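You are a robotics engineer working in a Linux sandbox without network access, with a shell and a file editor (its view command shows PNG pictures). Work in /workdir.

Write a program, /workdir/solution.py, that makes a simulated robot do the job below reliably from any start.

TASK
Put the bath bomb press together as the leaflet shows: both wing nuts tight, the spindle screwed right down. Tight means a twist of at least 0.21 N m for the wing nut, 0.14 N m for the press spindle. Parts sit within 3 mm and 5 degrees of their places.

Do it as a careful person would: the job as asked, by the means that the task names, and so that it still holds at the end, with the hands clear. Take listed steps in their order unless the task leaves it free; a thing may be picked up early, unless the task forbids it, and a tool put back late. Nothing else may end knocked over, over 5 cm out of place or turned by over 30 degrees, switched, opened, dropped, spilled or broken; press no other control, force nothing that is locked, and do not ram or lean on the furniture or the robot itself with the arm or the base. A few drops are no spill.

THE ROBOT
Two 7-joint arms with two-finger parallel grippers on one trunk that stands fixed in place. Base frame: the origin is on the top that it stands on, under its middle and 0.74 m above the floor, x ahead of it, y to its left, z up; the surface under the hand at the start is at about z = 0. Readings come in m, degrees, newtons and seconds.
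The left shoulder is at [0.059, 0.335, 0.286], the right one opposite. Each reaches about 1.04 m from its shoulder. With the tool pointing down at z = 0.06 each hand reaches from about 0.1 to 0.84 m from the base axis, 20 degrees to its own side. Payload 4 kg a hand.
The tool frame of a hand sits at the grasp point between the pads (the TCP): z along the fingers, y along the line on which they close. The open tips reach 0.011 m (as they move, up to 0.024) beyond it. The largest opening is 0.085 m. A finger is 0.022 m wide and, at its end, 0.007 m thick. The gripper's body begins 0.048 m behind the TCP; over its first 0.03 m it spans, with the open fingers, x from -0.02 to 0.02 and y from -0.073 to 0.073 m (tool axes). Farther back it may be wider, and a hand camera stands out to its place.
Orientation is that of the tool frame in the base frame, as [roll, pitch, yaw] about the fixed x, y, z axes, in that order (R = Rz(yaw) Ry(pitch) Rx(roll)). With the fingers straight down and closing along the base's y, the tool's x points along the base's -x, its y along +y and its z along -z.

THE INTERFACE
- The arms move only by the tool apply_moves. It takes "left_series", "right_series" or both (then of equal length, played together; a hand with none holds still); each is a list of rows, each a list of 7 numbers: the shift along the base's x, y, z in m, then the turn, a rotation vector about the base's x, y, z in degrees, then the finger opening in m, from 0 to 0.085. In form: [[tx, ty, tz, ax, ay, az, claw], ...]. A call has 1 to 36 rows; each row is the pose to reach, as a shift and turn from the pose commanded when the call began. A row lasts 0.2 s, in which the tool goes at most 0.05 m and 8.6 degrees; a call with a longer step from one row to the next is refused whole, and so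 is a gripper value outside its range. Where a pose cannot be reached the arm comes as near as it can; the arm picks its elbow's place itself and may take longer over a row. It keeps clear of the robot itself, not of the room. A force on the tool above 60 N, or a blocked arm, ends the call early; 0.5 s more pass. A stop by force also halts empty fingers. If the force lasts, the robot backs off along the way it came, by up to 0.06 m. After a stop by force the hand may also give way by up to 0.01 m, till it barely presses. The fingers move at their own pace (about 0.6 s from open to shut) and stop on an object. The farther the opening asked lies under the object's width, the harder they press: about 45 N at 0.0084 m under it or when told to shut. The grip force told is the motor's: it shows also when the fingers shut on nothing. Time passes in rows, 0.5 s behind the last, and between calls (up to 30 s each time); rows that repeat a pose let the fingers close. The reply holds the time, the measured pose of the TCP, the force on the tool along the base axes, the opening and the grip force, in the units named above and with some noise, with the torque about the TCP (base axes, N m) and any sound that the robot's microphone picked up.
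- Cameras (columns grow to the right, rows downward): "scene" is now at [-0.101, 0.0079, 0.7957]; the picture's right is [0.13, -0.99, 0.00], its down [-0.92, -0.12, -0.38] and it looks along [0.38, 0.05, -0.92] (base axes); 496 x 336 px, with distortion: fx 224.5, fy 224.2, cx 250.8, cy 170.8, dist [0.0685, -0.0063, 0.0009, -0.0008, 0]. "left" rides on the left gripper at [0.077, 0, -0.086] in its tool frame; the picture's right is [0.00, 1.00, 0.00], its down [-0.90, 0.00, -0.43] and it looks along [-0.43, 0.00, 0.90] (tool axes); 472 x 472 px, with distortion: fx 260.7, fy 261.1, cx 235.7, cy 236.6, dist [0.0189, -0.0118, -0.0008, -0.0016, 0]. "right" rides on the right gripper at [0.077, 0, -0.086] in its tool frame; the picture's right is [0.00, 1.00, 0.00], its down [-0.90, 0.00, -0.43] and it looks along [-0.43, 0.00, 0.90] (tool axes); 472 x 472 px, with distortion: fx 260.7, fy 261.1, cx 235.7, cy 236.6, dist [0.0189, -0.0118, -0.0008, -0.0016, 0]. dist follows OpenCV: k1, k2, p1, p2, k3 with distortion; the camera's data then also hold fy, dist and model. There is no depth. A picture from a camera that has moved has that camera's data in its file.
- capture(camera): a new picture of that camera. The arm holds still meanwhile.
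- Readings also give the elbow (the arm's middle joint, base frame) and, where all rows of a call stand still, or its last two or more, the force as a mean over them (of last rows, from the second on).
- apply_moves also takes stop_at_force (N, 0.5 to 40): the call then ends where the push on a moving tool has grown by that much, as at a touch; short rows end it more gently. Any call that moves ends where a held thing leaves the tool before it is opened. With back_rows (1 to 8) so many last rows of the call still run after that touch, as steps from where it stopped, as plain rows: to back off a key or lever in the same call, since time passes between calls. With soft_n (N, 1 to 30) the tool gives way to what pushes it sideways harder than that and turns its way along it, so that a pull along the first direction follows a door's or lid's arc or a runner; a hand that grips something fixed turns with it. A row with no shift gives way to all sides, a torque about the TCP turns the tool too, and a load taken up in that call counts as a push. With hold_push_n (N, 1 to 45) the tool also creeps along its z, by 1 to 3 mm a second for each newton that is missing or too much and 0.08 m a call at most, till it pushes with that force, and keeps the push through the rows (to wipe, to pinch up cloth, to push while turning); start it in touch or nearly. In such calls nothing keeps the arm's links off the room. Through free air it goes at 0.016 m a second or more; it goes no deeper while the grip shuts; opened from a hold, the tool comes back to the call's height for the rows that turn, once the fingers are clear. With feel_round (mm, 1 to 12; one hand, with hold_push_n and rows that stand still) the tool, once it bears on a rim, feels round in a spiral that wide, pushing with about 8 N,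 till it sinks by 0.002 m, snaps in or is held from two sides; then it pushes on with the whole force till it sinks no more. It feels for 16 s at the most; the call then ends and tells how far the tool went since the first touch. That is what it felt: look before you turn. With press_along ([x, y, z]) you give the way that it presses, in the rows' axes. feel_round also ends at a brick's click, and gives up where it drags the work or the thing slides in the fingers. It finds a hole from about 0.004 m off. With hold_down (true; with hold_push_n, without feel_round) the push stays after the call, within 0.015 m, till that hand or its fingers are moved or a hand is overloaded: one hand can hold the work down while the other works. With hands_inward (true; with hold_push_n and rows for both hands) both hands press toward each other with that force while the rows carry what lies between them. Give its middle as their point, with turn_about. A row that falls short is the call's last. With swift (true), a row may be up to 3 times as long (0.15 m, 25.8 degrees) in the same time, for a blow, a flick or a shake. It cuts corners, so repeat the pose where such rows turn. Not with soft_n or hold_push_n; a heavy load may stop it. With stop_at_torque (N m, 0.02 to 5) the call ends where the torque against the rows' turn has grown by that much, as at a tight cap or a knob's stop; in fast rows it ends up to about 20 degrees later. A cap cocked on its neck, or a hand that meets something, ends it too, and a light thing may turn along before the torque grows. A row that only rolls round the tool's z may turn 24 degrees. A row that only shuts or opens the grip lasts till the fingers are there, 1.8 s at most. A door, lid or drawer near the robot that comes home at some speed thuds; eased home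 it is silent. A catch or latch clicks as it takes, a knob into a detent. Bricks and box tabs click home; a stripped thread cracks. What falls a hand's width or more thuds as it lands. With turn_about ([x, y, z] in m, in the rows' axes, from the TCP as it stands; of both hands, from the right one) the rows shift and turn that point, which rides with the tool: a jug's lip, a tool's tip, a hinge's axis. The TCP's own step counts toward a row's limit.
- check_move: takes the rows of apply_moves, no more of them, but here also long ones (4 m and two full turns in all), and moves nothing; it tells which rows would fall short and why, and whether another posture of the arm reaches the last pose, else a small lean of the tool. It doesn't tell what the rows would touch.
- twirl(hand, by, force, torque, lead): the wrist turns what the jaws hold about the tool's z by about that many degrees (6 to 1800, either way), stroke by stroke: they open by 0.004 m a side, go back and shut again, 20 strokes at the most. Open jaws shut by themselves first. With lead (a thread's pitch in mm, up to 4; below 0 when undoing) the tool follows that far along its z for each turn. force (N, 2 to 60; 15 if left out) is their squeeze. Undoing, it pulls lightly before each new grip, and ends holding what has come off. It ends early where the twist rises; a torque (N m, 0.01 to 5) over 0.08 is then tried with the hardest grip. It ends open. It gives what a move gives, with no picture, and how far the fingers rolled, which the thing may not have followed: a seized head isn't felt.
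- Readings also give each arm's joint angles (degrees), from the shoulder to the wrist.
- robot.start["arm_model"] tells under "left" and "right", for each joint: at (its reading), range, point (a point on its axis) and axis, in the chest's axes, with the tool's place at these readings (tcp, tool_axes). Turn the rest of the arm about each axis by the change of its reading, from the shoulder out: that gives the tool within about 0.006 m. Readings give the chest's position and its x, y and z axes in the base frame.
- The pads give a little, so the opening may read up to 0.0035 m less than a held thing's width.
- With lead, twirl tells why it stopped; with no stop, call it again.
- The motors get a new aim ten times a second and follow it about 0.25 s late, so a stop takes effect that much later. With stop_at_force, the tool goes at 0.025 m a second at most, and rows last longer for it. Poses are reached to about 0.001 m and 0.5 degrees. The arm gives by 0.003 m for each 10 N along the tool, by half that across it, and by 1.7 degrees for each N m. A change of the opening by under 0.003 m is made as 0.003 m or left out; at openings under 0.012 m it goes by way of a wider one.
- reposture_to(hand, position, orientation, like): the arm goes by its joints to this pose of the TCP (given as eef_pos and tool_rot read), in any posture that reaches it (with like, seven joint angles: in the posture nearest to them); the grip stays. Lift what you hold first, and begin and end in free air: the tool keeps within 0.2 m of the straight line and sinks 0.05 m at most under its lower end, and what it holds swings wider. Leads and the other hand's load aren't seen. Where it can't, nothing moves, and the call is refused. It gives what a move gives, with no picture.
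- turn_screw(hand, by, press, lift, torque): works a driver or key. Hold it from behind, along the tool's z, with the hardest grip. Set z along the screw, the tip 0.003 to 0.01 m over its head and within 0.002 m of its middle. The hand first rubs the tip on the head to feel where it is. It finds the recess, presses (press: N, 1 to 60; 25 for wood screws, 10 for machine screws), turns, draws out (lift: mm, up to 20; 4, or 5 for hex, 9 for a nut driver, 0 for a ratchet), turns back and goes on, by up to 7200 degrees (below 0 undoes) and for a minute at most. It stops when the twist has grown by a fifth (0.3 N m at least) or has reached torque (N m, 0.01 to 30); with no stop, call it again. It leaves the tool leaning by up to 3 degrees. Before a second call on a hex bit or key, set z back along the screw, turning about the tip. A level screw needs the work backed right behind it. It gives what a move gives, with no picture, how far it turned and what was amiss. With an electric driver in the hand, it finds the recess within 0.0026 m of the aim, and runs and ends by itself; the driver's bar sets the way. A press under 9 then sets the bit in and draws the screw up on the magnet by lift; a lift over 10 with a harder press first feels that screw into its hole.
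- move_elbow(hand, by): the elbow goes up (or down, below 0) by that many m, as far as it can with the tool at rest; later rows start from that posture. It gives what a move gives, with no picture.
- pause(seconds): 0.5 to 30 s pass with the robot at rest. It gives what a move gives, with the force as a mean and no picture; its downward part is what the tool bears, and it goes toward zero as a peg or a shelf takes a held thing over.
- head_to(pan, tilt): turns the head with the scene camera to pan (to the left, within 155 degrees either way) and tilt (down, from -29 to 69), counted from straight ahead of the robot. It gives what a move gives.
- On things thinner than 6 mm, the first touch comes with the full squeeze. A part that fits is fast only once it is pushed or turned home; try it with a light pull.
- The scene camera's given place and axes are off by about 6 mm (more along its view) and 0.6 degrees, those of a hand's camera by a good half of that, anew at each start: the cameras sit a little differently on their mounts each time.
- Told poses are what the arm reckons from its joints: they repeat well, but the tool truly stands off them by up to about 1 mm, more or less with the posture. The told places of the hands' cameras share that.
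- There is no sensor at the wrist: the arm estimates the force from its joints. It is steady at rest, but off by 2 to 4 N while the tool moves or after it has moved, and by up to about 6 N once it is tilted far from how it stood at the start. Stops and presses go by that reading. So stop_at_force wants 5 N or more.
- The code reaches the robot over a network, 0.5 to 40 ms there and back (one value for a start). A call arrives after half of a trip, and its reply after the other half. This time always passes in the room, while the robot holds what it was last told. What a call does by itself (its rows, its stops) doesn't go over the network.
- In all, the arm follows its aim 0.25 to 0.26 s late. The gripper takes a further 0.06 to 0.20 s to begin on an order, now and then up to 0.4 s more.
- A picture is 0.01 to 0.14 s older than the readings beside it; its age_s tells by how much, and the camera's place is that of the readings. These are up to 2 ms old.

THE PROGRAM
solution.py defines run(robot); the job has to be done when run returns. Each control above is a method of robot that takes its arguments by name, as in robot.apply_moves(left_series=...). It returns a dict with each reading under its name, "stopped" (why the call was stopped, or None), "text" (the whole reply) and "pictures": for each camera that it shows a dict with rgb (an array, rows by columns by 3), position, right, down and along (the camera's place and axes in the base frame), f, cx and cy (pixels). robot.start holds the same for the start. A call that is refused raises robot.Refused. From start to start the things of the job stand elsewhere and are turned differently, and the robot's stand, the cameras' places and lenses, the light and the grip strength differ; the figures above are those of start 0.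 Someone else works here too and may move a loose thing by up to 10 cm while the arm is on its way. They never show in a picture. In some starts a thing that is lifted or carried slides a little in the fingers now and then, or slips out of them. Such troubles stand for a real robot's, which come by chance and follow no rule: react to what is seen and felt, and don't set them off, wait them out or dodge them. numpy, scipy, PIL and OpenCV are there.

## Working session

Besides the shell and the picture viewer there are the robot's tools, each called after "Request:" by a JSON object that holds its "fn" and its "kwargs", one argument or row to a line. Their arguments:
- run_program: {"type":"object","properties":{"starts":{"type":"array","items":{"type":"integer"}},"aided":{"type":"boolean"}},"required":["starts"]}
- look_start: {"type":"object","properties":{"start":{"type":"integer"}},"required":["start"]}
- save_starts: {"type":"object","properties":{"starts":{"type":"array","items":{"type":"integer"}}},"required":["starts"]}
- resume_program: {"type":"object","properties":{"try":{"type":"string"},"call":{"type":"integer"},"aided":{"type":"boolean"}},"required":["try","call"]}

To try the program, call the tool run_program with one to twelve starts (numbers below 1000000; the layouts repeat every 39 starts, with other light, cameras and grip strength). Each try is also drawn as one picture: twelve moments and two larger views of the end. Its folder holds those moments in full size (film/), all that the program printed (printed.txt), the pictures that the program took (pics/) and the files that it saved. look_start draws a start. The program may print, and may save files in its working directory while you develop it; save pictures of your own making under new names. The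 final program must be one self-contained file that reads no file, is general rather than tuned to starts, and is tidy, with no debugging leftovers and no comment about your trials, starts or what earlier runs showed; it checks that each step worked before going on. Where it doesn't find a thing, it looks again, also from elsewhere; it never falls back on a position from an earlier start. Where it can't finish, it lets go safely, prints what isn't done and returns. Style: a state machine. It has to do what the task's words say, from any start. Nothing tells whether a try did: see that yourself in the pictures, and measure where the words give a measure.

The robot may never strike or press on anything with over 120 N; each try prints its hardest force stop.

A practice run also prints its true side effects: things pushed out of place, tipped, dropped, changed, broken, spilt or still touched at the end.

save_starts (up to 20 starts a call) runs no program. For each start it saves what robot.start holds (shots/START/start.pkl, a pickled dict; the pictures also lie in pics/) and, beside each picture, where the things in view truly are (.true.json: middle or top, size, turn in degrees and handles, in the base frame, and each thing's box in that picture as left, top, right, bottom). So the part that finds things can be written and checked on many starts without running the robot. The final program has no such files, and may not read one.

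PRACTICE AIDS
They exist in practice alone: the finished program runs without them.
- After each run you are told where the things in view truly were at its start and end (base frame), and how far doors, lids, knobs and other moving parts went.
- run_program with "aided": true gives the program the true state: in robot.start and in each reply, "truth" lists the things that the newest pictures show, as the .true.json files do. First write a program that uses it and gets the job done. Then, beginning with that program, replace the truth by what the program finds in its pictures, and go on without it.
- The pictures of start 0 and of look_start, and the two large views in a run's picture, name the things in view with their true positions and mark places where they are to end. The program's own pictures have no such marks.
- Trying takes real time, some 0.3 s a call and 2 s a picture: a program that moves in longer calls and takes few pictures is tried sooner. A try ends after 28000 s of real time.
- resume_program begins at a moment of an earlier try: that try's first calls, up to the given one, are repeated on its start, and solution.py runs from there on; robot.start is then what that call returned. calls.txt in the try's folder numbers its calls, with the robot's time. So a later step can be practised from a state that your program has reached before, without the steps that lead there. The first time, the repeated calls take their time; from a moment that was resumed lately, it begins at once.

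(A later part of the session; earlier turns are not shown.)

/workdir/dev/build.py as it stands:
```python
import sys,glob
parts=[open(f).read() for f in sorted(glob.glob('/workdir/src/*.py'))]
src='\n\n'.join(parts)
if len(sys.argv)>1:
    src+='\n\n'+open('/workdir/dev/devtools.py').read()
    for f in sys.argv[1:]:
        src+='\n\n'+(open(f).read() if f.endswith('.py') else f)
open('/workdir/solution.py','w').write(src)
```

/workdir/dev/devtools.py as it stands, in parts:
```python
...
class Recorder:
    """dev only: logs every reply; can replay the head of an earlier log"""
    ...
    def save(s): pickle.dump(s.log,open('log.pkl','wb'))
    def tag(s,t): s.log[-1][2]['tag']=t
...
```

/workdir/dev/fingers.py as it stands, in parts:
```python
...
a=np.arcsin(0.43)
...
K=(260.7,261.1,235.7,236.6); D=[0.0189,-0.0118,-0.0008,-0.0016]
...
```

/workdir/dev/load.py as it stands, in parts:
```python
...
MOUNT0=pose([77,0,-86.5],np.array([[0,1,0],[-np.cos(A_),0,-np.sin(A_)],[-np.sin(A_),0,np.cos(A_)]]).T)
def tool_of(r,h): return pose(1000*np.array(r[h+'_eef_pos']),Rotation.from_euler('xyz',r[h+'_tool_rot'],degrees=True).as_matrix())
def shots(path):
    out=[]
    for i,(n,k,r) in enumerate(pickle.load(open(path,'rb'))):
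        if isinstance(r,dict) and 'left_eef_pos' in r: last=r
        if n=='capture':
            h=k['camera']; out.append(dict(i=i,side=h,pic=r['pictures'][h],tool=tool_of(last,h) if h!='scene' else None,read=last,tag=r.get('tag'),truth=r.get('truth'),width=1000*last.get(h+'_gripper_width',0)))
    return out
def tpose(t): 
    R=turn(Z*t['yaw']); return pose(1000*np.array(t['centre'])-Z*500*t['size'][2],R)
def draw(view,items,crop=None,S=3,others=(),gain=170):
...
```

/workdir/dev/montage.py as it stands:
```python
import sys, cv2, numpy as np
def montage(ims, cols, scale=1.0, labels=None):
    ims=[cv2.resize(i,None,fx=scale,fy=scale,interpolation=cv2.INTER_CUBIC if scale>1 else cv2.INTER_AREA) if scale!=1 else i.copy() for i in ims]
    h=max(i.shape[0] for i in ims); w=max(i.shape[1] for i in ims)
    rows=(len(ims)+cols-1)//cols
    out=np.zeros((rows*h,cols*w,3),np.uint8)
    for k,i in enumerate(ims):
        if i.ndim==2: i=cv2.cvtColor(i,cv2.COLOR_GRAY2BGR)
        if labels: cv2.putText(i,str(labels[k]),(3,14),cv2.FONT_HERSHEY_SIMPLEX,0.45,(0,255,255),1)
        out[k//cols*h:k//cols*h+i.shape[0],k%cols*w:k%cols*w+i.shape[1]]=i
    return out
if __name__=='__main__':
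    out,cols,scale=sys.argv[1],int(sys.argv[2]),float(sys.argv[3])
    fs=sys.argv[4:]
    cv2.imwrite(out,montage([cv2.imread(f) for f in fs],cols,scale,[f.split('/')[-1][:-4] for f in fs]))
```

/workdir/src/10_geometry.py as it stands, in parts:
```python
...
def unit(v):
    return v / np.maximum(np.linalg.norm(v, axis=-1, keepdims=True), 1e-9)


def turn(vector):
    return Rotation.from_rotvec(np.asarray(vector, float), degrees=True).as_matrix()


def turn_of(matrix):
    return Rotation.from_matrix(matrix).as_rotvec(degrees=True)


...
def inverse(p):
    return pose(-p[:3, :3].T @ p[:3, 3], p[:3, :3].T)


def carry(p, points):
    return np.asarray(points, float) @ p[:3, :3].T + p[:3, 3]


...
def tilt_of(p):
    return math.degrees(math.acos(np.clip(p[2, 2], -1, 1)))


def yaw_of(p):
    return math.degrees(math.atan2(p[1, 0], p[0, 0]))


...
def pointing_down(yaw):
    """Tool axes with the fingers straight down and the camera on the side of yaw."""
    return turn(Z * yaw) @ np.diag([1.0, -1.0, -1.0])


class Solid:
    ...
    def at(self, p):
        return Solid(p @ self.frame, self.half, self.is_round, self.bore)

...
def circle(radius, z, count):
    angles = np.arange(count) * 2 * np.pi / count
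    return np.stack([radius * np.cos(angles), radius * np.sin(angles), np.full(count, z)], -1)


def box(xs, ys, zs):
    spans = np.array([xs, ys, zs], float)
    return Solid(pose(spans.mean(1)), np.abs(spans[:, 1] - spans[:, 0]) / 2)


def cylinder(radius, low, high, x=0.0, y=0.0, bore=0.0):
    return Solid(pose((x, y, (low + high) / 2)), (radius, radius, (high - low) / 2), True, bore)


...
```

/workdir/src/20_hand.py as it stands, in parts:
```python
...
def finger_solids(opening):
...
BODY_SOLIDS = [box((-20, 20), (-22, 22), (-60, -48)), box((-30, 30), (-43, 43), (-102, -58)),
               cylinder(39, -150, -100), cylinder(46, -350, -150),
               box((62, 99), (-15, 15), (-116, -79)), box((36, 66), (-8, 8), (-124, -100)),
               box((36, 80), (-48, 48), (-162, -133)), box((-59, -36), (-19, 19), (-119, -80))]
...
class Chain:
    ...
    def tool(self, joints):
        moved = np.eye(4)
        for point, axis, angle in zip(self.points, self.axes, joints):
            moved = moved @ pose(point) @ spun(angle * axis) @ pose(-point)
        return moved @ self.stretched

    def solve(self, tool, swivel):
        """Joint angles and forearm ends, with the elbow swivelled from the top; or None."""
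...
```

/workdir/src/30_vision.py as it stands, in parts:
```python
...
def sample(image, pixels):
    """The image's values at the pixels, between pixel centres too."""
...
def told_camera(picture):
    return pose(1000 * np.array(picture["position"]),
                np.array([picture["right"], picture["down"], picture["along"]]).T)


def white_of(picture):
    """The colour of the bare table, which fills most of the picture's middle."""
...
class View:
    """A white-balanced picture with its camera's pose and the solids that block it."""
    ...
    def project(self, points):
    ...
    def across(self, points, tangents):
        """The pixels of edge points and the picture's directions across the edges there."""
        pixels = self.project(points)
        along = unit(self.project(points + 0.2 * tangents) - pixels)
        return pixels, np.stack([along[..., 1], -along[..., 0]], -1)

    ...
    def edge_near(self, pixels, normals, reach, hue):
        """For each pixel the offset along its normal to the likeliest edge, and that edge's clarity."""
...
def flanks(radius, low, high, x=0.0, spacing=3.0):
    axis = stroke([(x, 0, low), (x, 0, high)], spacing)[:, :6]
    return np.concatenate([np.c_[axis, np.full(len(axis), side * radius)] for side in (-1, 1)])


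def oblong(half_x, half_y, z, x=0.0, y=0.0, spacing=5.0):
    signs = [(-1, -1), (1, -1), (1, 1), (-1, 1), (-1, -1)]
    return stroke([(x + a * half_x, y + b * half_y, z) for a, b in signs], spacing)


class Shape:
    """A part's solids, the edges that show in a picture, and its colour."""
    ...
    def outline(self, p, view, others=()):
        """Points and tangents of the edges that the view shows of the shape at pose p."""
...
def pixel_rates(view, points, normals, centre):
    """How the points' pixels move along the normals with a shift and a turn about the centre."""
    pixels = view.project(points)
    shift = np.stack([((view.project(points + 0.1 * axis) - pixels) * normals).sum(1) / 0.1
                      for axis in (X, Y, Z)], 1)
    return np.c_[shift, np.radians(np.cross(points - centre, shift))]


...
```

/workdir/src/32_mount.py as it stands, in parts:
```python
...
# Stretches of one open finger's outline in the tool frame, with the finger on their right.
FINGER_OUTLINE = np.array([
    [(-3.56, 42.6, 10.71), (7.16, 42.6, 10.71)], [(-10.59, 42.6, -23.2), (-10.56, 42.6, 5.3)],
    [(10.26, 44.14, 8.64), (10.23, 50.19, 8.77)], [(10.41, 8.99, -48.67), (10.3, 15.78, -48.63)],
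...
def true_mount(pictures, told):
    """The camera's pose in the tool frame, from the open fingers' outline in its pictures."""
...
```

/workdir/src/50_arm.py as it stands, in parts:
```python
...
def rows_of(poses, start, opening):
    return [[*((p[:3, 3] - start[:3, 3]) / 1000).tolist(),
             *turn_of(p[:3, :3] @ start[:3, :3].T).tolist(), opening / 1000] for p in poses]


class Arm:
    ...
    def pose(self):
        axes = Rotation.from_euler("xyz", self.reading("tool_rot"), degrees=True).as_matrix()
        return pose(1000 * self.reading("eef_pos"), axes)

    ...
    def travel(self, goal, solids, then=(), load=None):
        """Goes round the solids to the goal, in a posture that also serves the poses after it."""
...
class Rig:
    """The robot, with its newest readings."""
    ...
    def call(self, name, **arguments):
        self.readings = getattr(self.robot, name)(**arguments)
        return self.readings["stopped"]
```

```bash
cd /workdir; cat >> dev/load.py <<'EOF'
def hand_view(pic,tool,mount,width=85,white=None):
    return View(pic,tool@mount,white_of(pic) if white is None else white,[s.at(tool) for s in finger_solids(width)+BODY_SOLIDS[:2]])
def old_views(names,side,run='005_start0'):
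    ds=[pickle.load(open(f'/workdir/runs/{run}/{n}.pkl','rb')) for n in names]
    m,g=true_mount([d['pic'] for d in ds],MOUNT0)
    w=np.median([white_of(d['pic']) for d in ds],0)
    return [hand_view(d['pic'],tool_of(d['read'],side),m,85,w) for d in ds],ds[0]['truth']
def pfit(make,par,P,views,free,spread,reaches=(4,3,2,1.5,1.5),others=(),mountfree=False):
    """fit pose + named shape parameters"""
    par=dict(par); P0=P.copy(); par0=dict(par)
    for reach in reaches:
        J=[];O=[];C=[]
        for v in views:
            sh=make(**par); 
            def allp(sh,P):
                pts,tg=carry(P,sh.edges[:,:3]),sh.edges[:,3:6]@P[:3,:3].T; r=sh.edges[:,6:]
                tw=v.eye-pts; tw-=tg*(tw*tg).sum(1,keepdims=True); ln=np.abs(r)/np.maximum(np.linalg.norm(tw,axis=1,keepdims=True),1e-6)
                pts=pts+np.abs(r)*np.minimum(ln,1)*unit(tw); pts+=r*np.sqrt(np.maximum(1-ln**2,0))*np.cross(tg,unit(tw)); return pts,tg
            pts,tg=allp(sh,P); vis=sh.outline(P,v,others)[0]
            if not len(vis): continue
            m=np.array([(np.abs(vis-q).sum(1)<1e-6).any() for q in pts])
            px,n=v.across(pts[m],tg[m]); off,cl=v.edge_near(px,n,reach,sh.hue)
            cols=[pixel_rates(v,pts[m],n,P[:3,3])]
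            for k in free:
                s2=make(**{**par,k:par[k]+.01})
                if len(s2.edges)!=len(sh.edges): s2=make(**{**par,k:par[k]-.01}); d=-.01
                else: d=.01
                cols.append((((v.project(allp(s2,P)[0][m])-px)*n).sum(1)/d)[:,None])
            J.append(np.hstack(cols));O.append(off);C.append(cl)
        J,O,C=map(np.concatenate,(J,O,C)); K=np.diag(1/np.r_[spread,[2]*len(free)]**2); ch=np.zeros(J.shape[1])
        st=np.r_[P[:3,3]-P0[:3,3],turn_of(P[:3,:3]@P0[:3,:3].T),[par[k]-par0[k] for k in free]]
        for sc in (reach,reach/2,reach/3,reach/3):
            w=C/(1+((O-J@ch)/sc)**2)/sc**2/4
            ch=np.linalg.solve(J.T@(w[:,None]*J)+K,J.T@(w*O)-K@st)
        P=pose(P[:3,3]+ch[:3],turn(ch[3:6])@P[:3,:3])
        for k,c in zip(free,ch[6:]): par[k]+=c
    print({k:round(float(par[k]),2) for k in free},P[:3,3],round(yaw_of(P),1),round(tilt_of(P),1),'sup',np.mean(C*np.exp(-.5*((O-J@ch)/.6)**2)).round(2),len(O))
    return P,par
EOF
cat > /tmp/t2.py <<'EOF'
exec(open('/workdir/dev/load.py').read())
LV,truth=old_views([f'a{k}' for k in range(11)],'left')
RV,_=old_views([f'b{k}' for k in range(7)],'right')
T={}
for t in pickle.load(open('/workdir/shots/0/start.pkl','rb')).get('truth',[]) or __import__('json').load(open('/workdir/shots/0/pics/000_scene.true.json'))['things']: T.setdefault(t['name'],[]).append(t)
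flat=[3,3,1,.3,.3,.01]
def ring(R=29,r=4.5,h=14): return Shape([cylinder(R,0,h,bore=r)],[rim(R,0),rim(R,h),rim(r,h,spacing=1.5),flanks(R,0,h)],'dark')
def lower(R=24,r=22.5,h=38): return Shape([cylinder(R,0,h)],[rim(R,0),rim(R,h),flanks(R,0,h)],None)
def sleeve(R=28,r=24.5,h=62): return Shape([cylinder(R,0,h,bore=r)],[rim(R,0),rim(R,h),rim(r,h),flanks(R,0,h)],None)
def upper(R=24,h=32,r=8,H=48): return Shape([cylinder(R,0,h),cylinder(r,h,H)],[rim(R,0),rim(R,h),rim(r,H,spacing=2),flanks(R,0,h),flanks(r,h,H,spacing=2)],None)
def platen(a=85,b=20,h=8,r=6.5,d=70): return Shape([box((-a,a),(-b,b),(0,h))],[oblong(a,b,h),oblong(a,b,0),rim(r,h,d,spacing=2),rim(r,h,-d,spacing=2)],None)
def bar(a=85,b=15,h=14,r=3.5,d=70,R=12,H=18,q=5.5): return Shape([box((-a,a),(-b,b),(0,h)),cylinder(R,h,H)],[oblong(a,b,h),oblong(a,b,0),rim(r,h,d,spacing=1),rim(r,h,-d,spacing=1),rim(R,H,spacing=2),rim(q,H,spacing=1.5)],None)
ims=[]
import inspect
def go(make,name,V,free,spread,P=None,crop=150,n=3):
    par={k:p.default for k,p in inspect.signature(make).parameters.items()}
    P=tpose(T[name][0]) if P is None else P
    print(name,end=' '); P,par=pfit(make,par,P,V,free,spread)
    vs=sorted(V,key=lambda v:-len(make(**par).outline(P,v)[0])/np.linalg.norm(v.eye-P[:3,3])**1.5)[:n]
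    for v in vs: ims.append(cv2.resize(draw(v,[(make(**par),P)],crop,S=450/crop),(450,450)))
go(ring,'riser ring',LV,['R','r','h'],flat,crop=120,n=2)
go(lower,'lower die',LV,['R','h'],flat,crop=120,n=2)
go(sleeve,'mould sleeve',LV,['R','r','h'],flat,n=2)
t=T['upper die'][0]; P=pose(1000*np.array(t['centre']),turn(Y*12))@pose((0,0,-24))
go(upper,'upper die',LV,['R','h','r','H'],[3,3,2,5,5,.01],P,crop=100,n=2)
go(platen,'press platen',RV,['a','b','r','d'],[3,3,1,.3,.3,2],crop=330,n=2)
go(bar,'cross bar',RV,['a','b','h','r','d','R','H','q'],[3,3,1,.3,.3,2],crop=330,n=2)
cv2.imwrite('/tmp/a.png',montage(ims,4))
EOF
python3 /tmp/t2.py
```

```text
Traceback (most recent call last):
  File "/tmp/t2.py", line 2, in <module>
    LV,truth=old_views([f'a{k}' for k in range(11)],'left')
             ~~~~~~~~~^^^^^^^^^^^^^^^^^^^^^^^^^^^^^^^^^^^^^
  File "<string>", line 37, in old_views
  File "<string>", line 10, in tool_of
KeyError: 'left_eef_pos'
```

View /tmp/a.png

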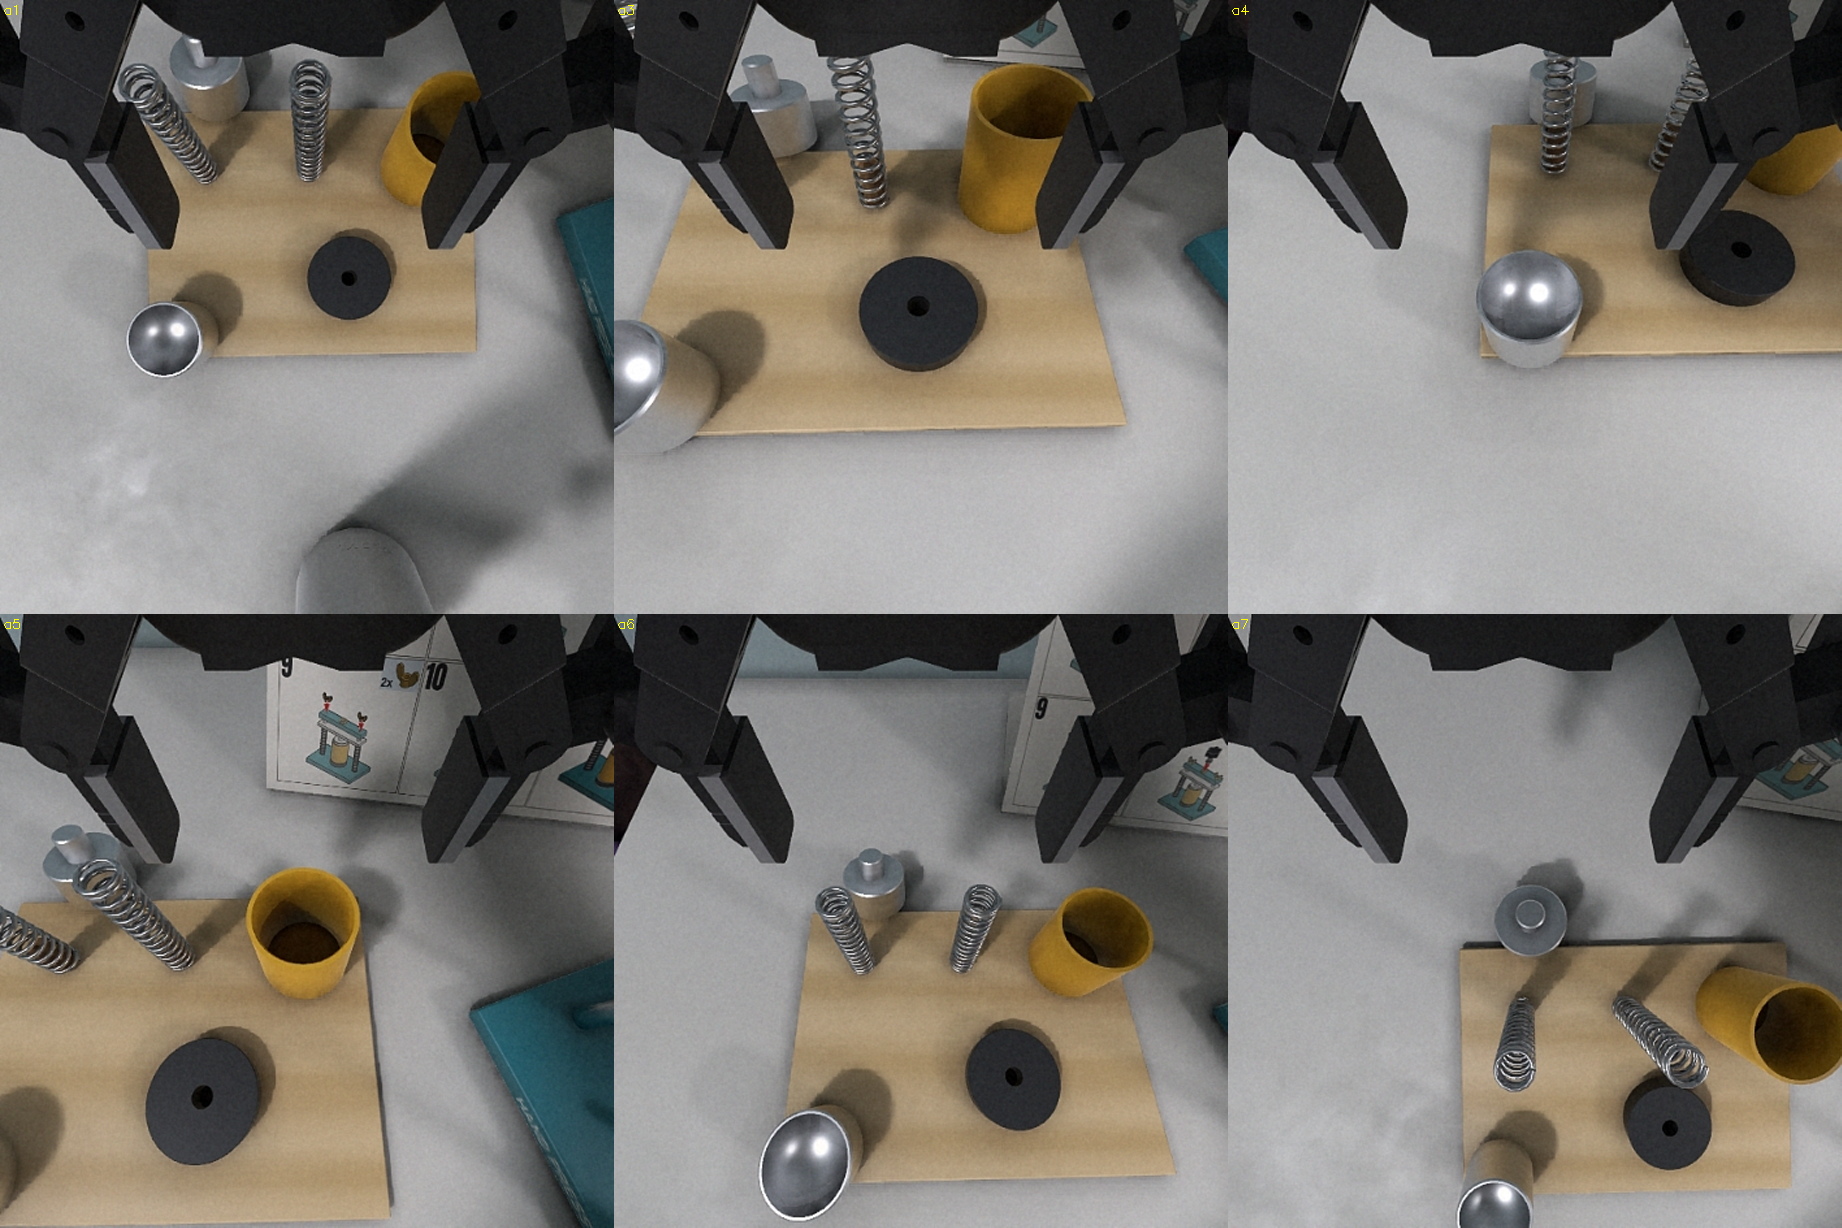

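```bash
cd /workdir; python3 - <<'EOF'
s=open('dev/load.py').read()
s=s.replace("tool_of(d['read'],side),m,85,w)","told_camera(d['pic'])@inverse(MOUNT0),m,85,w)")
open('dev/load.py','w').write(s)
EOF
python3 /tmp/t2.py
```

```text
riser ring {'R': 28.82, 'r': 5.38, 'h': 13.62} [290.19 338.44   8.42] 59.0 0.1 sup 0.77 1061
lower die {'R': 22.46, 'h': 38.86} [250.61 455.94   7.56] 96.0 0.5 sup 0.5 625
mould sleeve {'R': 27.87, 'r': 25.28, 'h': 62.18} [371.27 286.53   8.04] -89.0 0.2 sup 0.63 1184
upper die {'R': 23.94, 'h': 27.87, 'r': 8.94, 'H': 46.35} [427.49 434.54   6.11] 0.0 11.3 sup 0.68 634
press platen {'a': 85.06, 'b': 19.87, 'r': 6.64, 'd': 70.0} [ 265.46 -181.62   20.97] -96.9 0.1 sup 0.74 757
cross bar {'a': 84.91, 'b': 14.86, 'h': 13.65, 'r': 3.35, 'd': 70.05, 'R': 11.99, 'H': 17.62, 'q': 6.25} [ 329.96 -189.44   21.27] -96.9 0.2 sup 0.83 1223
```

View /tmp/a.png

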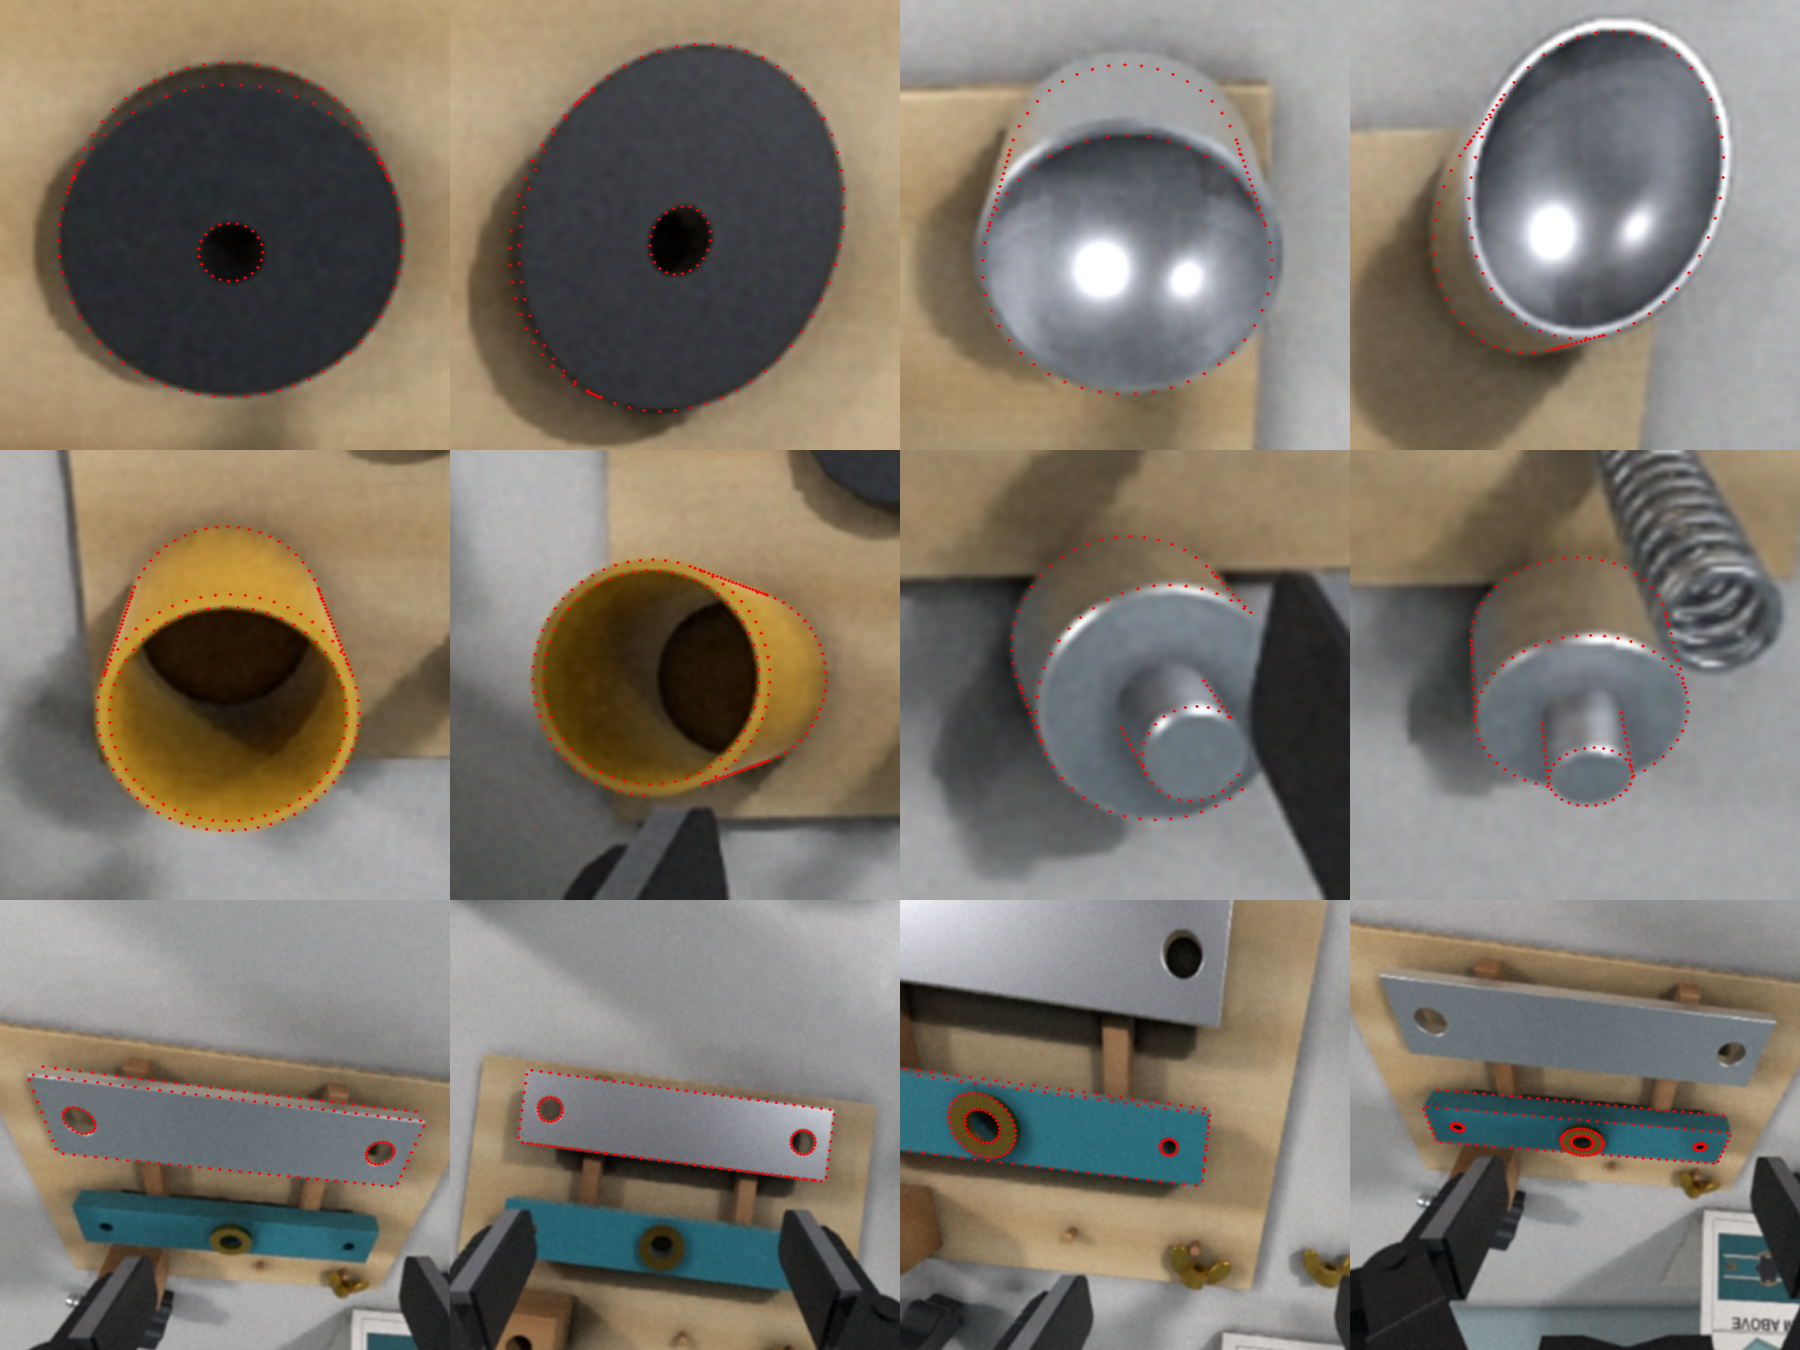

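```bash
cd /workdir; cat > /tmp/t3.py <<'EOF'
exec(open('/workdir/dev/load.py').read())
LV,truth=old_views([f'a{k}' for k in range(11)],'left')
RV,_=old_views([f'b{k}' for k in range(7)],'right')
def ortho(v,c,ax,ay,hx,hy,S,grid=5):
    u,w=np.meshgrid(np.arange(-hx,hx,1/S),np.arange(hy,-hy,-1/S))
    im=sample(v.rgb,v.project(c+u[...,None]*ax+w[...,None]*ay))
    im=np.clip(im[:,:,::-1]*190,0,255).astype(np.uint8).copy()
    for a in np.arange(-hx//grid*grid,hx+1,grid):
        for b in np.arange(-hy//grid*grid,hy+1,grid):
            cv2.circle(im,(int((a+hx)*S),int((hy-b)*S)),2 if a and b else 3,(0,0,255) if a%10==0 and b%10==0 else (255,0,0),-1)
    return im
def d(a): return np.array([np.cos(np.radians(a)),np.sin(np.radians(a)),0])
ims=[ortho(RV[2],np.array([412,-35,7.]),d(-96),d(-6),25,20,11),ortho(RV[2],np.array([408,-109,15.]),d(-112),d(-22),25,20,11),ortho(RV[5],np.array([412,-35,7.]),d(-96),d(-6),25,20,11)]
cv2.imwrite('/tmp/a.png',np.vstack([montage(ims,3),montage([ortho(RV[k],np.array([436,-291,21.]),d(-117),d(-27),50,30,8.25) for k in (3,4)],2)]))
EOF
python3 /tmp/t3.py
```

```text
(no output)
```

View /tmp/a.png

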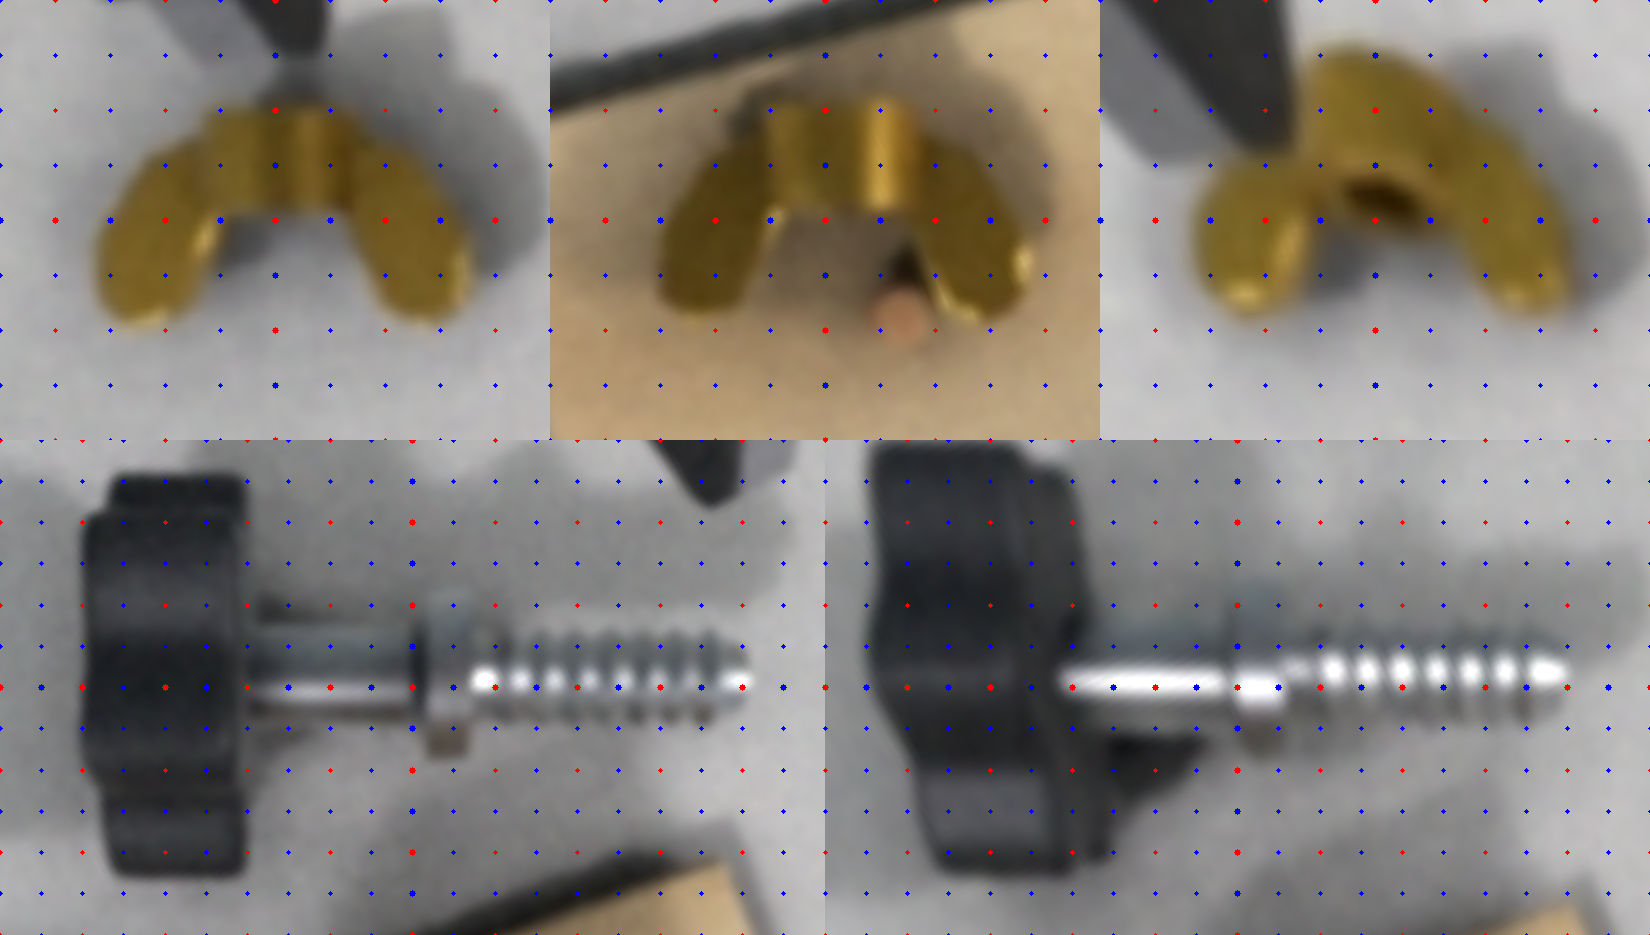

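```bash
cd /workdir; cat > /tmp/t4.py <<'EOF'
exec(open('/workdir/dev/load.py').read())
L=pickle.load(open('/workdir/runs/007_start0/log.pkl','rb'))
n=0
for i,(name,k,r) in enumerate(L):
    if name=='check_move':
        t=r if isinstance(r,str) else r['text']
        if 'every row' not in t and n<7:
            rows=np.array(list(k.values())[0]); print(i,len(rows),rows[-1,:6],np.linalg.norm(rows[:,3:6],axis=1).max().round(),t[:420]); n+=1
print(L[0][2]['arm_model']['left']['range'])
import json
R={}
for k in range(39):
    for t in json.load(open(f'/workdir/shots/{k}/pics/000_scene.true.json'))['things']: R.setdefault(t['name'],[]).append(t['centre'][:2]+[t['yaw']])
for k,v in R.items(): v=np.array(v); print(k,len(v),v.min(0),v.max(0))
P=[]
for k in range(39):
    s=pickle.load(open(f'/workdir/shots/{k}/start.pkl','rb')); P.append(np.r_[s['left_eef_pos'],s['right_eef_pos'],s['left_tool_rot'][2]%360,s['right_tool_rot'][2]%360,s['chest position']])
P=np.array(P);print(P.min(0),P.max(0))
EOF
python3 /tmp/t4.py; grep -c . runs/007_start0/printed.txt; grep -B1 -A1 DETOUR runs/007_start0/printed.txt | head -30
```

```text
1 36 [ -0.18   0.38   0.05   0.    -0.   -90.  ] 179.0 left hand would fall short: row 24, 25, 26, 27, 28, 29, 30, 31, 32, 33, 34, 35, 36 (row 24: joint 6, 7 at its end (1 is at the shoulder); short by 0.005 m and 137.0 degrees; another posture of the arm reaches the last pose)
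2 36 [ -0.18   0.38   0.05   0.    -0.   -90.  ] 179.0 left hand would fall short: row 24, 25, 26, 27, 28, 29, 30, 31, 32, 33, 34, 35, 36 (row 24: joint 6, 7 at its end (1 is at the shoulder); short by 0.006 m and 138.0 degrees; another posture of the arm reaches the last pose)
3 19 [ -0.18   0.38   0.05   0.    -0.   -90.  ] 179.0 left hand would fall short: row 13, 14, 15, 16, 17, 18, 19 (row 13: joint 6, 7 at its end (1 is at the shoulder); short by 0.01 m and 140.0 degrees; another posture of the arm reaches the last pose)
8 36 [-0.11 -0.36 -0.05  0.    0.   90.1 ] 179.0 right hand would fall short: row 25, 26, 27, 28, 29, 30, 31, 32, 33, 34, 35, 36 (row 25: joint 6, 7 at its end (1 is at the shoulder); short by 0.004 m and 120.0 degrees; another posture of the arm reaches the last pose)
9 36 [-0.11 -0.36 -0.05  0.    0.   90.1 ] 179.0 right hand would fall short: row 25, 26, 27, 28, 29, 30, 31, 32, 33, 34, 35, 36 (row 25: joint 6, 7 at its end (1 is at the shoulder); short by 0.005 m and 122.0 degrees; another posture of the arm reaches the last pose)
10 19 [-0.11 -0.36 -0.05  0.    0.   90.1 ] 173.0 right hand would fall short: row 13, 14, 15, 16, 17, 18, 19 (row 13: joint 6, 7 at its end (1 is at the shoulder); short by 0.008 m and 126.0 degrees; another posture of the arm reaches the last pose)
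33 21 [ -0.02   0.05  -0.01 -24.84  -8.38  22.52] 173.0 left hand would fall short: row 12, 13, 14, 15, 16, 17 (row 12: the arm would meet the robot's body; short by 0.001 m and 100.0 degrees; another posture of the arm reaches the last pose)
[[-175.0, 175.0], [-126.0, 126.0], [-175.0, 175.0], [2.0, 145.0], [-175.0, 175.0], [-117.0, 117.0], [-175.0, 175.0]]
press base 39 [   0.15   -0.07 -168.  ] [  0.37   0.19 170.  ]
riser ring 39 [   0.16    0.11 -174.  ] [  0.39   0.49 175.  ]
lower die 36 [   0.17    0.24 -107.  ] [  0.45   0.56 173.  ]
mould sleeve 39 [   0.18    0.15 -156.  ] [  0.45   0.56 176.  ]
upper die 38 [   0.18    0.12 -178.  ] [  0.43   0.52 169.  ]
press platen 39 [   0.12   -0.35 -126.  ] [  0.31  -0.06 -65.  ]
cross bar 39 [   0.18   -0.35 -126.  ] [  0.38  -0.07 -65.  ]
return spring 77 [   0.27    0.17 -103.  ] [  0.44   0.53 -73.  ]
press spindle 39 [   0.22   -0.43 -178.  ] [  0.49  -0.09 175.  ]
wing nut 78 [   0.2    -0.36 -173.  ] [  0.42   0.02 177.  ]
leaflet 39 [  0.49  -0.14 -99.  ] [  0.64   0.27 -80.  ]
bar and nut board 39 [   0.18   -0.35 -126.  ] [  0.37  -0.07 -65.  ]
die and spring board 36 [   0.22    0.17 -103.  ] [  0.39   0.45 -73.  ]
[  0.36  -0.01   0.25   0.37  -0.48   0.25 179.8  179.8   -0.    -0.     0.29] [  0.55   0.5    0.36   0.57  -0.01   0.36 180.3  180.2    0.     0.     0.29]
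41
/workdir/runs/007_start0 True
    DETOUR left [ -7.8  31.9 -43.1  82.8  22.   74.  142.9] [-40.45   7.44   0.    99.87   0.01  72.68 -49.55]
left 0 [-36.3   7.4   5.3 100.   -1.   72.9 -48.2] [ 4.15 -0.04  5.3   0.13 -1.01  0.22  1.35] [-0.4 -0.2 -0.2] 0.3 13.0 25
    DETOUR right [ -0.1  19.  -38.1  80.4  11.7  84.6 142.4] [-32.21   2.69  -0.   105.21   0.    72.11 -57.78]
right 0 [-26.5   2.8   6.4 105.1  -0.6  72.4 -56.9] [ 5.71  0.11  6.4  -0.11 -0.6   0.29  0.88] [ 0.6 -0.1 -0.4] 0.32 25.7 52
--
left 15 [  96.7   10.2   30.1  114.    10.9   63.7 -174.9] [-19.23  -4.73 -24.28   0.72   7.07   1.02  -8.21] [-0.02  0.47 -0.49] 0.28 36.8 75
    DETOUR left [  96.7   10.2   30.1  114.    10.9   63.7 -174.9] [ 74.5  -11.45   0.   137.55  23.5   44.09 141.34]
left 0 [ 72.9 -11.6  -1.1 137.8  23.3  43.7 141.8] [-1.6  -0.15 -1.1   0.25 -0.2  -0.39  0.46] [-0.69  0.86 -0.57] 0.15 57.2 110
--
right 15 [ -2.2  35.1 -91.1 120.4  55.4  49.1 106.9] [ -5.92  22.16 -24.6   -1.33  36.38  16.77 -34.59] [ 0.54 -0.91 -0.36] 0.11 96.0 191
    DETOUR right [ -2.2  35.1 -91.1 120.4  55.4  49.1 106.9] [  54.83   19.47   -0.     94.08   -9.89   63.2  -156.03]
right 0 [  53.    19.4   -2.3   94.3   -9.    62.7 -156.5] [-1.83 -0.07 -2.3   0.22  0.89 -0.5  -0.47] [-0.19  0.48 -0.64] 0.32 113.8 228
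```

```bash
cd /workdir; cat > /tmp/t5.py <<'EOF'
exec(open('/workdir/dev/load.py').read())
sh=shots('/workdir/runs/007_start0/log.pkl')
def base(a=95,b=55,h=14,R=6,S=143,r=3,T=168,pr=4,pt=41.5,d=70):
    return Shape([box((-a,a),(-b,b),(0,h)),cylinder(pr,h,pt)]+[s for x in(-d,d) for s in (cylinder(R,h,S,x),cylinder(r,S,T,x))],
      [oblong(a,b,h),flanks(pr,16,38),rim(pr,pt)]+[e for x in(-d,d) for e in (flanks(R,18,139,x),rim(R,S,x),flanks(r,146,166,x,1.5),rim(r-.6,T+1,x))],None)
import inspect
par={k:p.default for k,p in inspect.signature(base).parameters.items()}
for h in('left','right'):
    S=[s for s in sh if s['side']==h and s['tag']=='base']
    m,g=true_mount([s['pic'] for s in S],MOUNT0); w=np.median([white_of(s['pic']) for s in S],0)
    P=pose((265,102,0),turn(Z*19)); corr=np.eye(4)
    for it in range(3):
        V=[hand_view(s['pic'],s['tool'],corr@m,85,w) for s in S]
        P,p2=pfit(base,par,P,V,['a','b','R','S','r','T','pr','pt','d'],[3,3,3,1,1,2])
        B=base(**p2); J=[];O=[];C=[]
        for v,s in zip(V,S):
            pts,tg=B.outline(P,v); px,n=v.across(pts,tg); o,c=v.edge_near(px,n,2,None)
            R=s['tool'][:3,:3]; r2=pixel_rates(v,pts,n,v.eye)
            J.append(np.c_[pixel_rates(v,pts,n,P[:3,3]),-r2[:,:3]@R,-r2[:,3:]@R]);O.append(o);C.append(c)
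        J,O,C=map(np.concatenate,(J,O,C)); ch=np.zeros(12)
        for sc in(1,.7,.5,.5):
            ww=C/(1+((O-J@ch)/sc)**2); ch=np.linalg.solve(J.T@(ww[:,None]*J),J.T@(ww*O))
        e=(corr@m)[:3,3]; corr=pose(e+ch[6:9],turn(ch[9:]))@pose(-e)@corr
        P=pose(P[:3,3]+ch[:3],turn(ch[3:6])@P[:3,:3])
        print(h,'cam shift in tool',(corr@m)[:3,3]-m[:3,3],turn_of(corr[:3,:3]),P[:3,3])
    if h=='left': cv2.imwrite('/tmp/a.png',montage([draw(v,[(B,P)],300,2) for v in V[::5][:3]],3))
EOF
python3 /tmp/t5.py
```

```text
{'a': 95.43, 'b': 55.21, 'R': 5.84, 'S': 143.28, 'r': 2.83, 'T': 168.48, 'pr': 4.2, 'pt': 40.23, 'd': 70.28} [264.72 102.11  -1.28] 19.3 0.1 sup 0.72 5594
left cam shift in tool [ 0.24 -0.13 -0.45] [-0.04 -0.08 -0.06] [264.67 102.04  -0.75]
{'a': 95.37, 'b': 55.15, 'R': 5.85, 'S': 142.95, 'r': 2.87, 'T': 168.09, 'pr': 4.18, 'pt': 40.01, 'd': 70.31} [264.67 102.02  -0.5 ] 19.4 0.1 sup 0.74 5597
left cam shift in tool [ 0.36 -0.16 -0.46] [-0.05 -0.11 -0.07] [264.66 102.01  -0.45]
{'a': 95.34, 'b': 55.12, 'R': 5.85, 'S': 142.81, 'r': 2.87, 'T': 167.96, 'pr': 4.17, 'pt': 39.95, 'd': 70.32} [264.66 102.01  -0.35] 19.4 0.1 sup 0.74 5601
left cam shift in tool [ 0.42 -0.17 -0.43] [-0.05 -0.12 -0.07] [264.66 102.01  -0.35]
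{'a': 94.93, 'b': 54.77, 'R': 5.76, 'S': 141.82, 'r': 2.75, 'T': 167.38, 'pr': 3.76, 'pt': 40.71, 'd': 70.11} [265.41 101.42   0.22] 19.2 0.0 sup 0.64 6044
right cam shift in tool [ 0.17 -0.19 -0.18] [-0.05 -0.06 -0.08] [265.41 101.38   0.46]
{'a': 94.89, 'b': 54.73, 'R': 5.78, 'S': 141.65, 'r': 2.79, 'T': 167.17, 'pr': 3.8, 'pt': 40.6, 'd': 70.14} [265.42 101.38   0.58] 19.3 0.0 sup 0.65 6045
right cam shift in tool [ 0.25 -0.22 -0.18] [-0.05 -0.07 -0.11] [265.42 101.38   0.6 ]
{'a': 94.87, 'b': 54.71, 'R': 5.78, 'S': 141.56, 'r': 2.8, 'T': 167.11, 'pr': 3.8, 'pt': 40.57, 'd': 70.14} [265.43 101.38   0.65] 19.3 0.0 sup 0.65 6046
right cam shift in tool [ 0.28 -0.24 -0.18] [-0.05 -0.08 -0.12] [265.42 101.38   0.66]
```

```bash
cd /workdir; python3 - <<'EOF'
import re,numpy as np
s=open('src/32_mount.py').read()
F=np.array([
    [(-3.56, 42.6, 10.71), (7.16, 42.6, 10.71)], [(-10.59, 42.6, -23.2), (-10.56, 42.6, 5.3)],
    [(10.26, 44.14, 8.64), (10.23, 50.19, 8.77)], [(10.41, 8.99, -48.67), (10.3, 15.78, -48.63)],
    [(10.47, 2.08, -50.27), (10.41, 8.14, -48.61)], [(8.09, 16.18, -50.02), (8.27, 18.74, -51.16)],
    [(8.14, 19.15, -51.3), (8.4, 21.0, -52.71)], [(8.52, 21.35, -53.15), (8.31, 22.72, -54.36)],
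    [(7.42, 55.85, -10.45), (7.46, 55.9, -18.46)], [(11.5, 52.4, -27.57), (12.78, 53.59, -30.16)],
    [(12.74, 55.33, -32.7), (11.18, 57.32, -34.98)]])+[.15,0,-.45]
seg=['['+', '.join('('+', '.join(f'{round(v,2):g}' for v in p)+')' for p in e)+']' for e in F]
txt='FINGER_OUTLINE = np.array([\n'+',\n'.join('    '+', '.join(seg[i:i+2]) for i in range(0,11,2))+'])\n'
s=re.sub(r'FINGER_OUTLINE = np.array\(\[.*?\]\]\)\n',txt,s,flags=re.S,count=1)
open('src/32_mount.py','w').write(s)
s=open('src/50_arm.py').read()
s=s.replace('''    return [[*((p[:3, 3] - start[:3, 3]) / 1000).tolist(),
             *turn_of(p[:3, :3] @ start[:3, :3].T).tolist(), opening / 1000] for p in poses]
''','''    """Rows for the poses; their turns go on past a half turn without a jump."""
    rows, last = [], np.zeros(3)
    for p in poses:
        vector = turn_of(p[:3, :3] @ start[:3, :3].T)
        last = min(vector, vector - 360 * unit(vector), key=lambda v: np.linalg.norm(v - last))
        rows.append([*((p[:3, 3] - start[:3, 3]) / 1000).tolist(), *last.tolist(), opening / 1000])
    return rows
''')
open('src/50_arm.py','w').write(s)
EOF
cat > dev/e5.py <<'EOF'
def run(robot):
    rec=Recorder(robot)
    try: go(rec)
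    finally: rec.save()
def go(robot):
    rig=Rig(robot); W=[box((-2000,2000),(-2000,2000),(-50,270)),cylinder(45,0,900)]
    t0=time.time()
    def tr(arm,T):
        arm.travel(T,W)
        print(arm.side,arm.joints,rig.readings['time_s'],round(time.time()-t0))
    def snap(arm,tag): robot.capture(camera=arm.side); robot.tag(tag)
    for a,s,ys in ((rig.left,1,(470,300,110)),(rig.right,-1,(-400,-230,-40))):
        tr(a,pose((330,ys[0],330),pointing_down(s*60))); snap(a,'survey')
    for a,s,ys in ((rig.left,1,(470,300,110)),(rig.right,-1,(-400,-230,-40))):
        tr(a,pose((360,ys[1],330),pointing_down(0))); snap(a,'survey')
        tr(a,pose((330,ys[2],330),pointing_down(-s*50))); snap(a,'survey')
        tr(a,pose((330,ys[0],330),pointing_down(s*60)))
    r=rig.call('move_elbow',hand='right',by=0.3); print(rig.readings['text'][:300],rig.right.joints,rig.readings['time_s'])
    print('wall',t0,time.time())
EOF
python3 dev/build.py dev/e5.py
```

```text
(no output)
```

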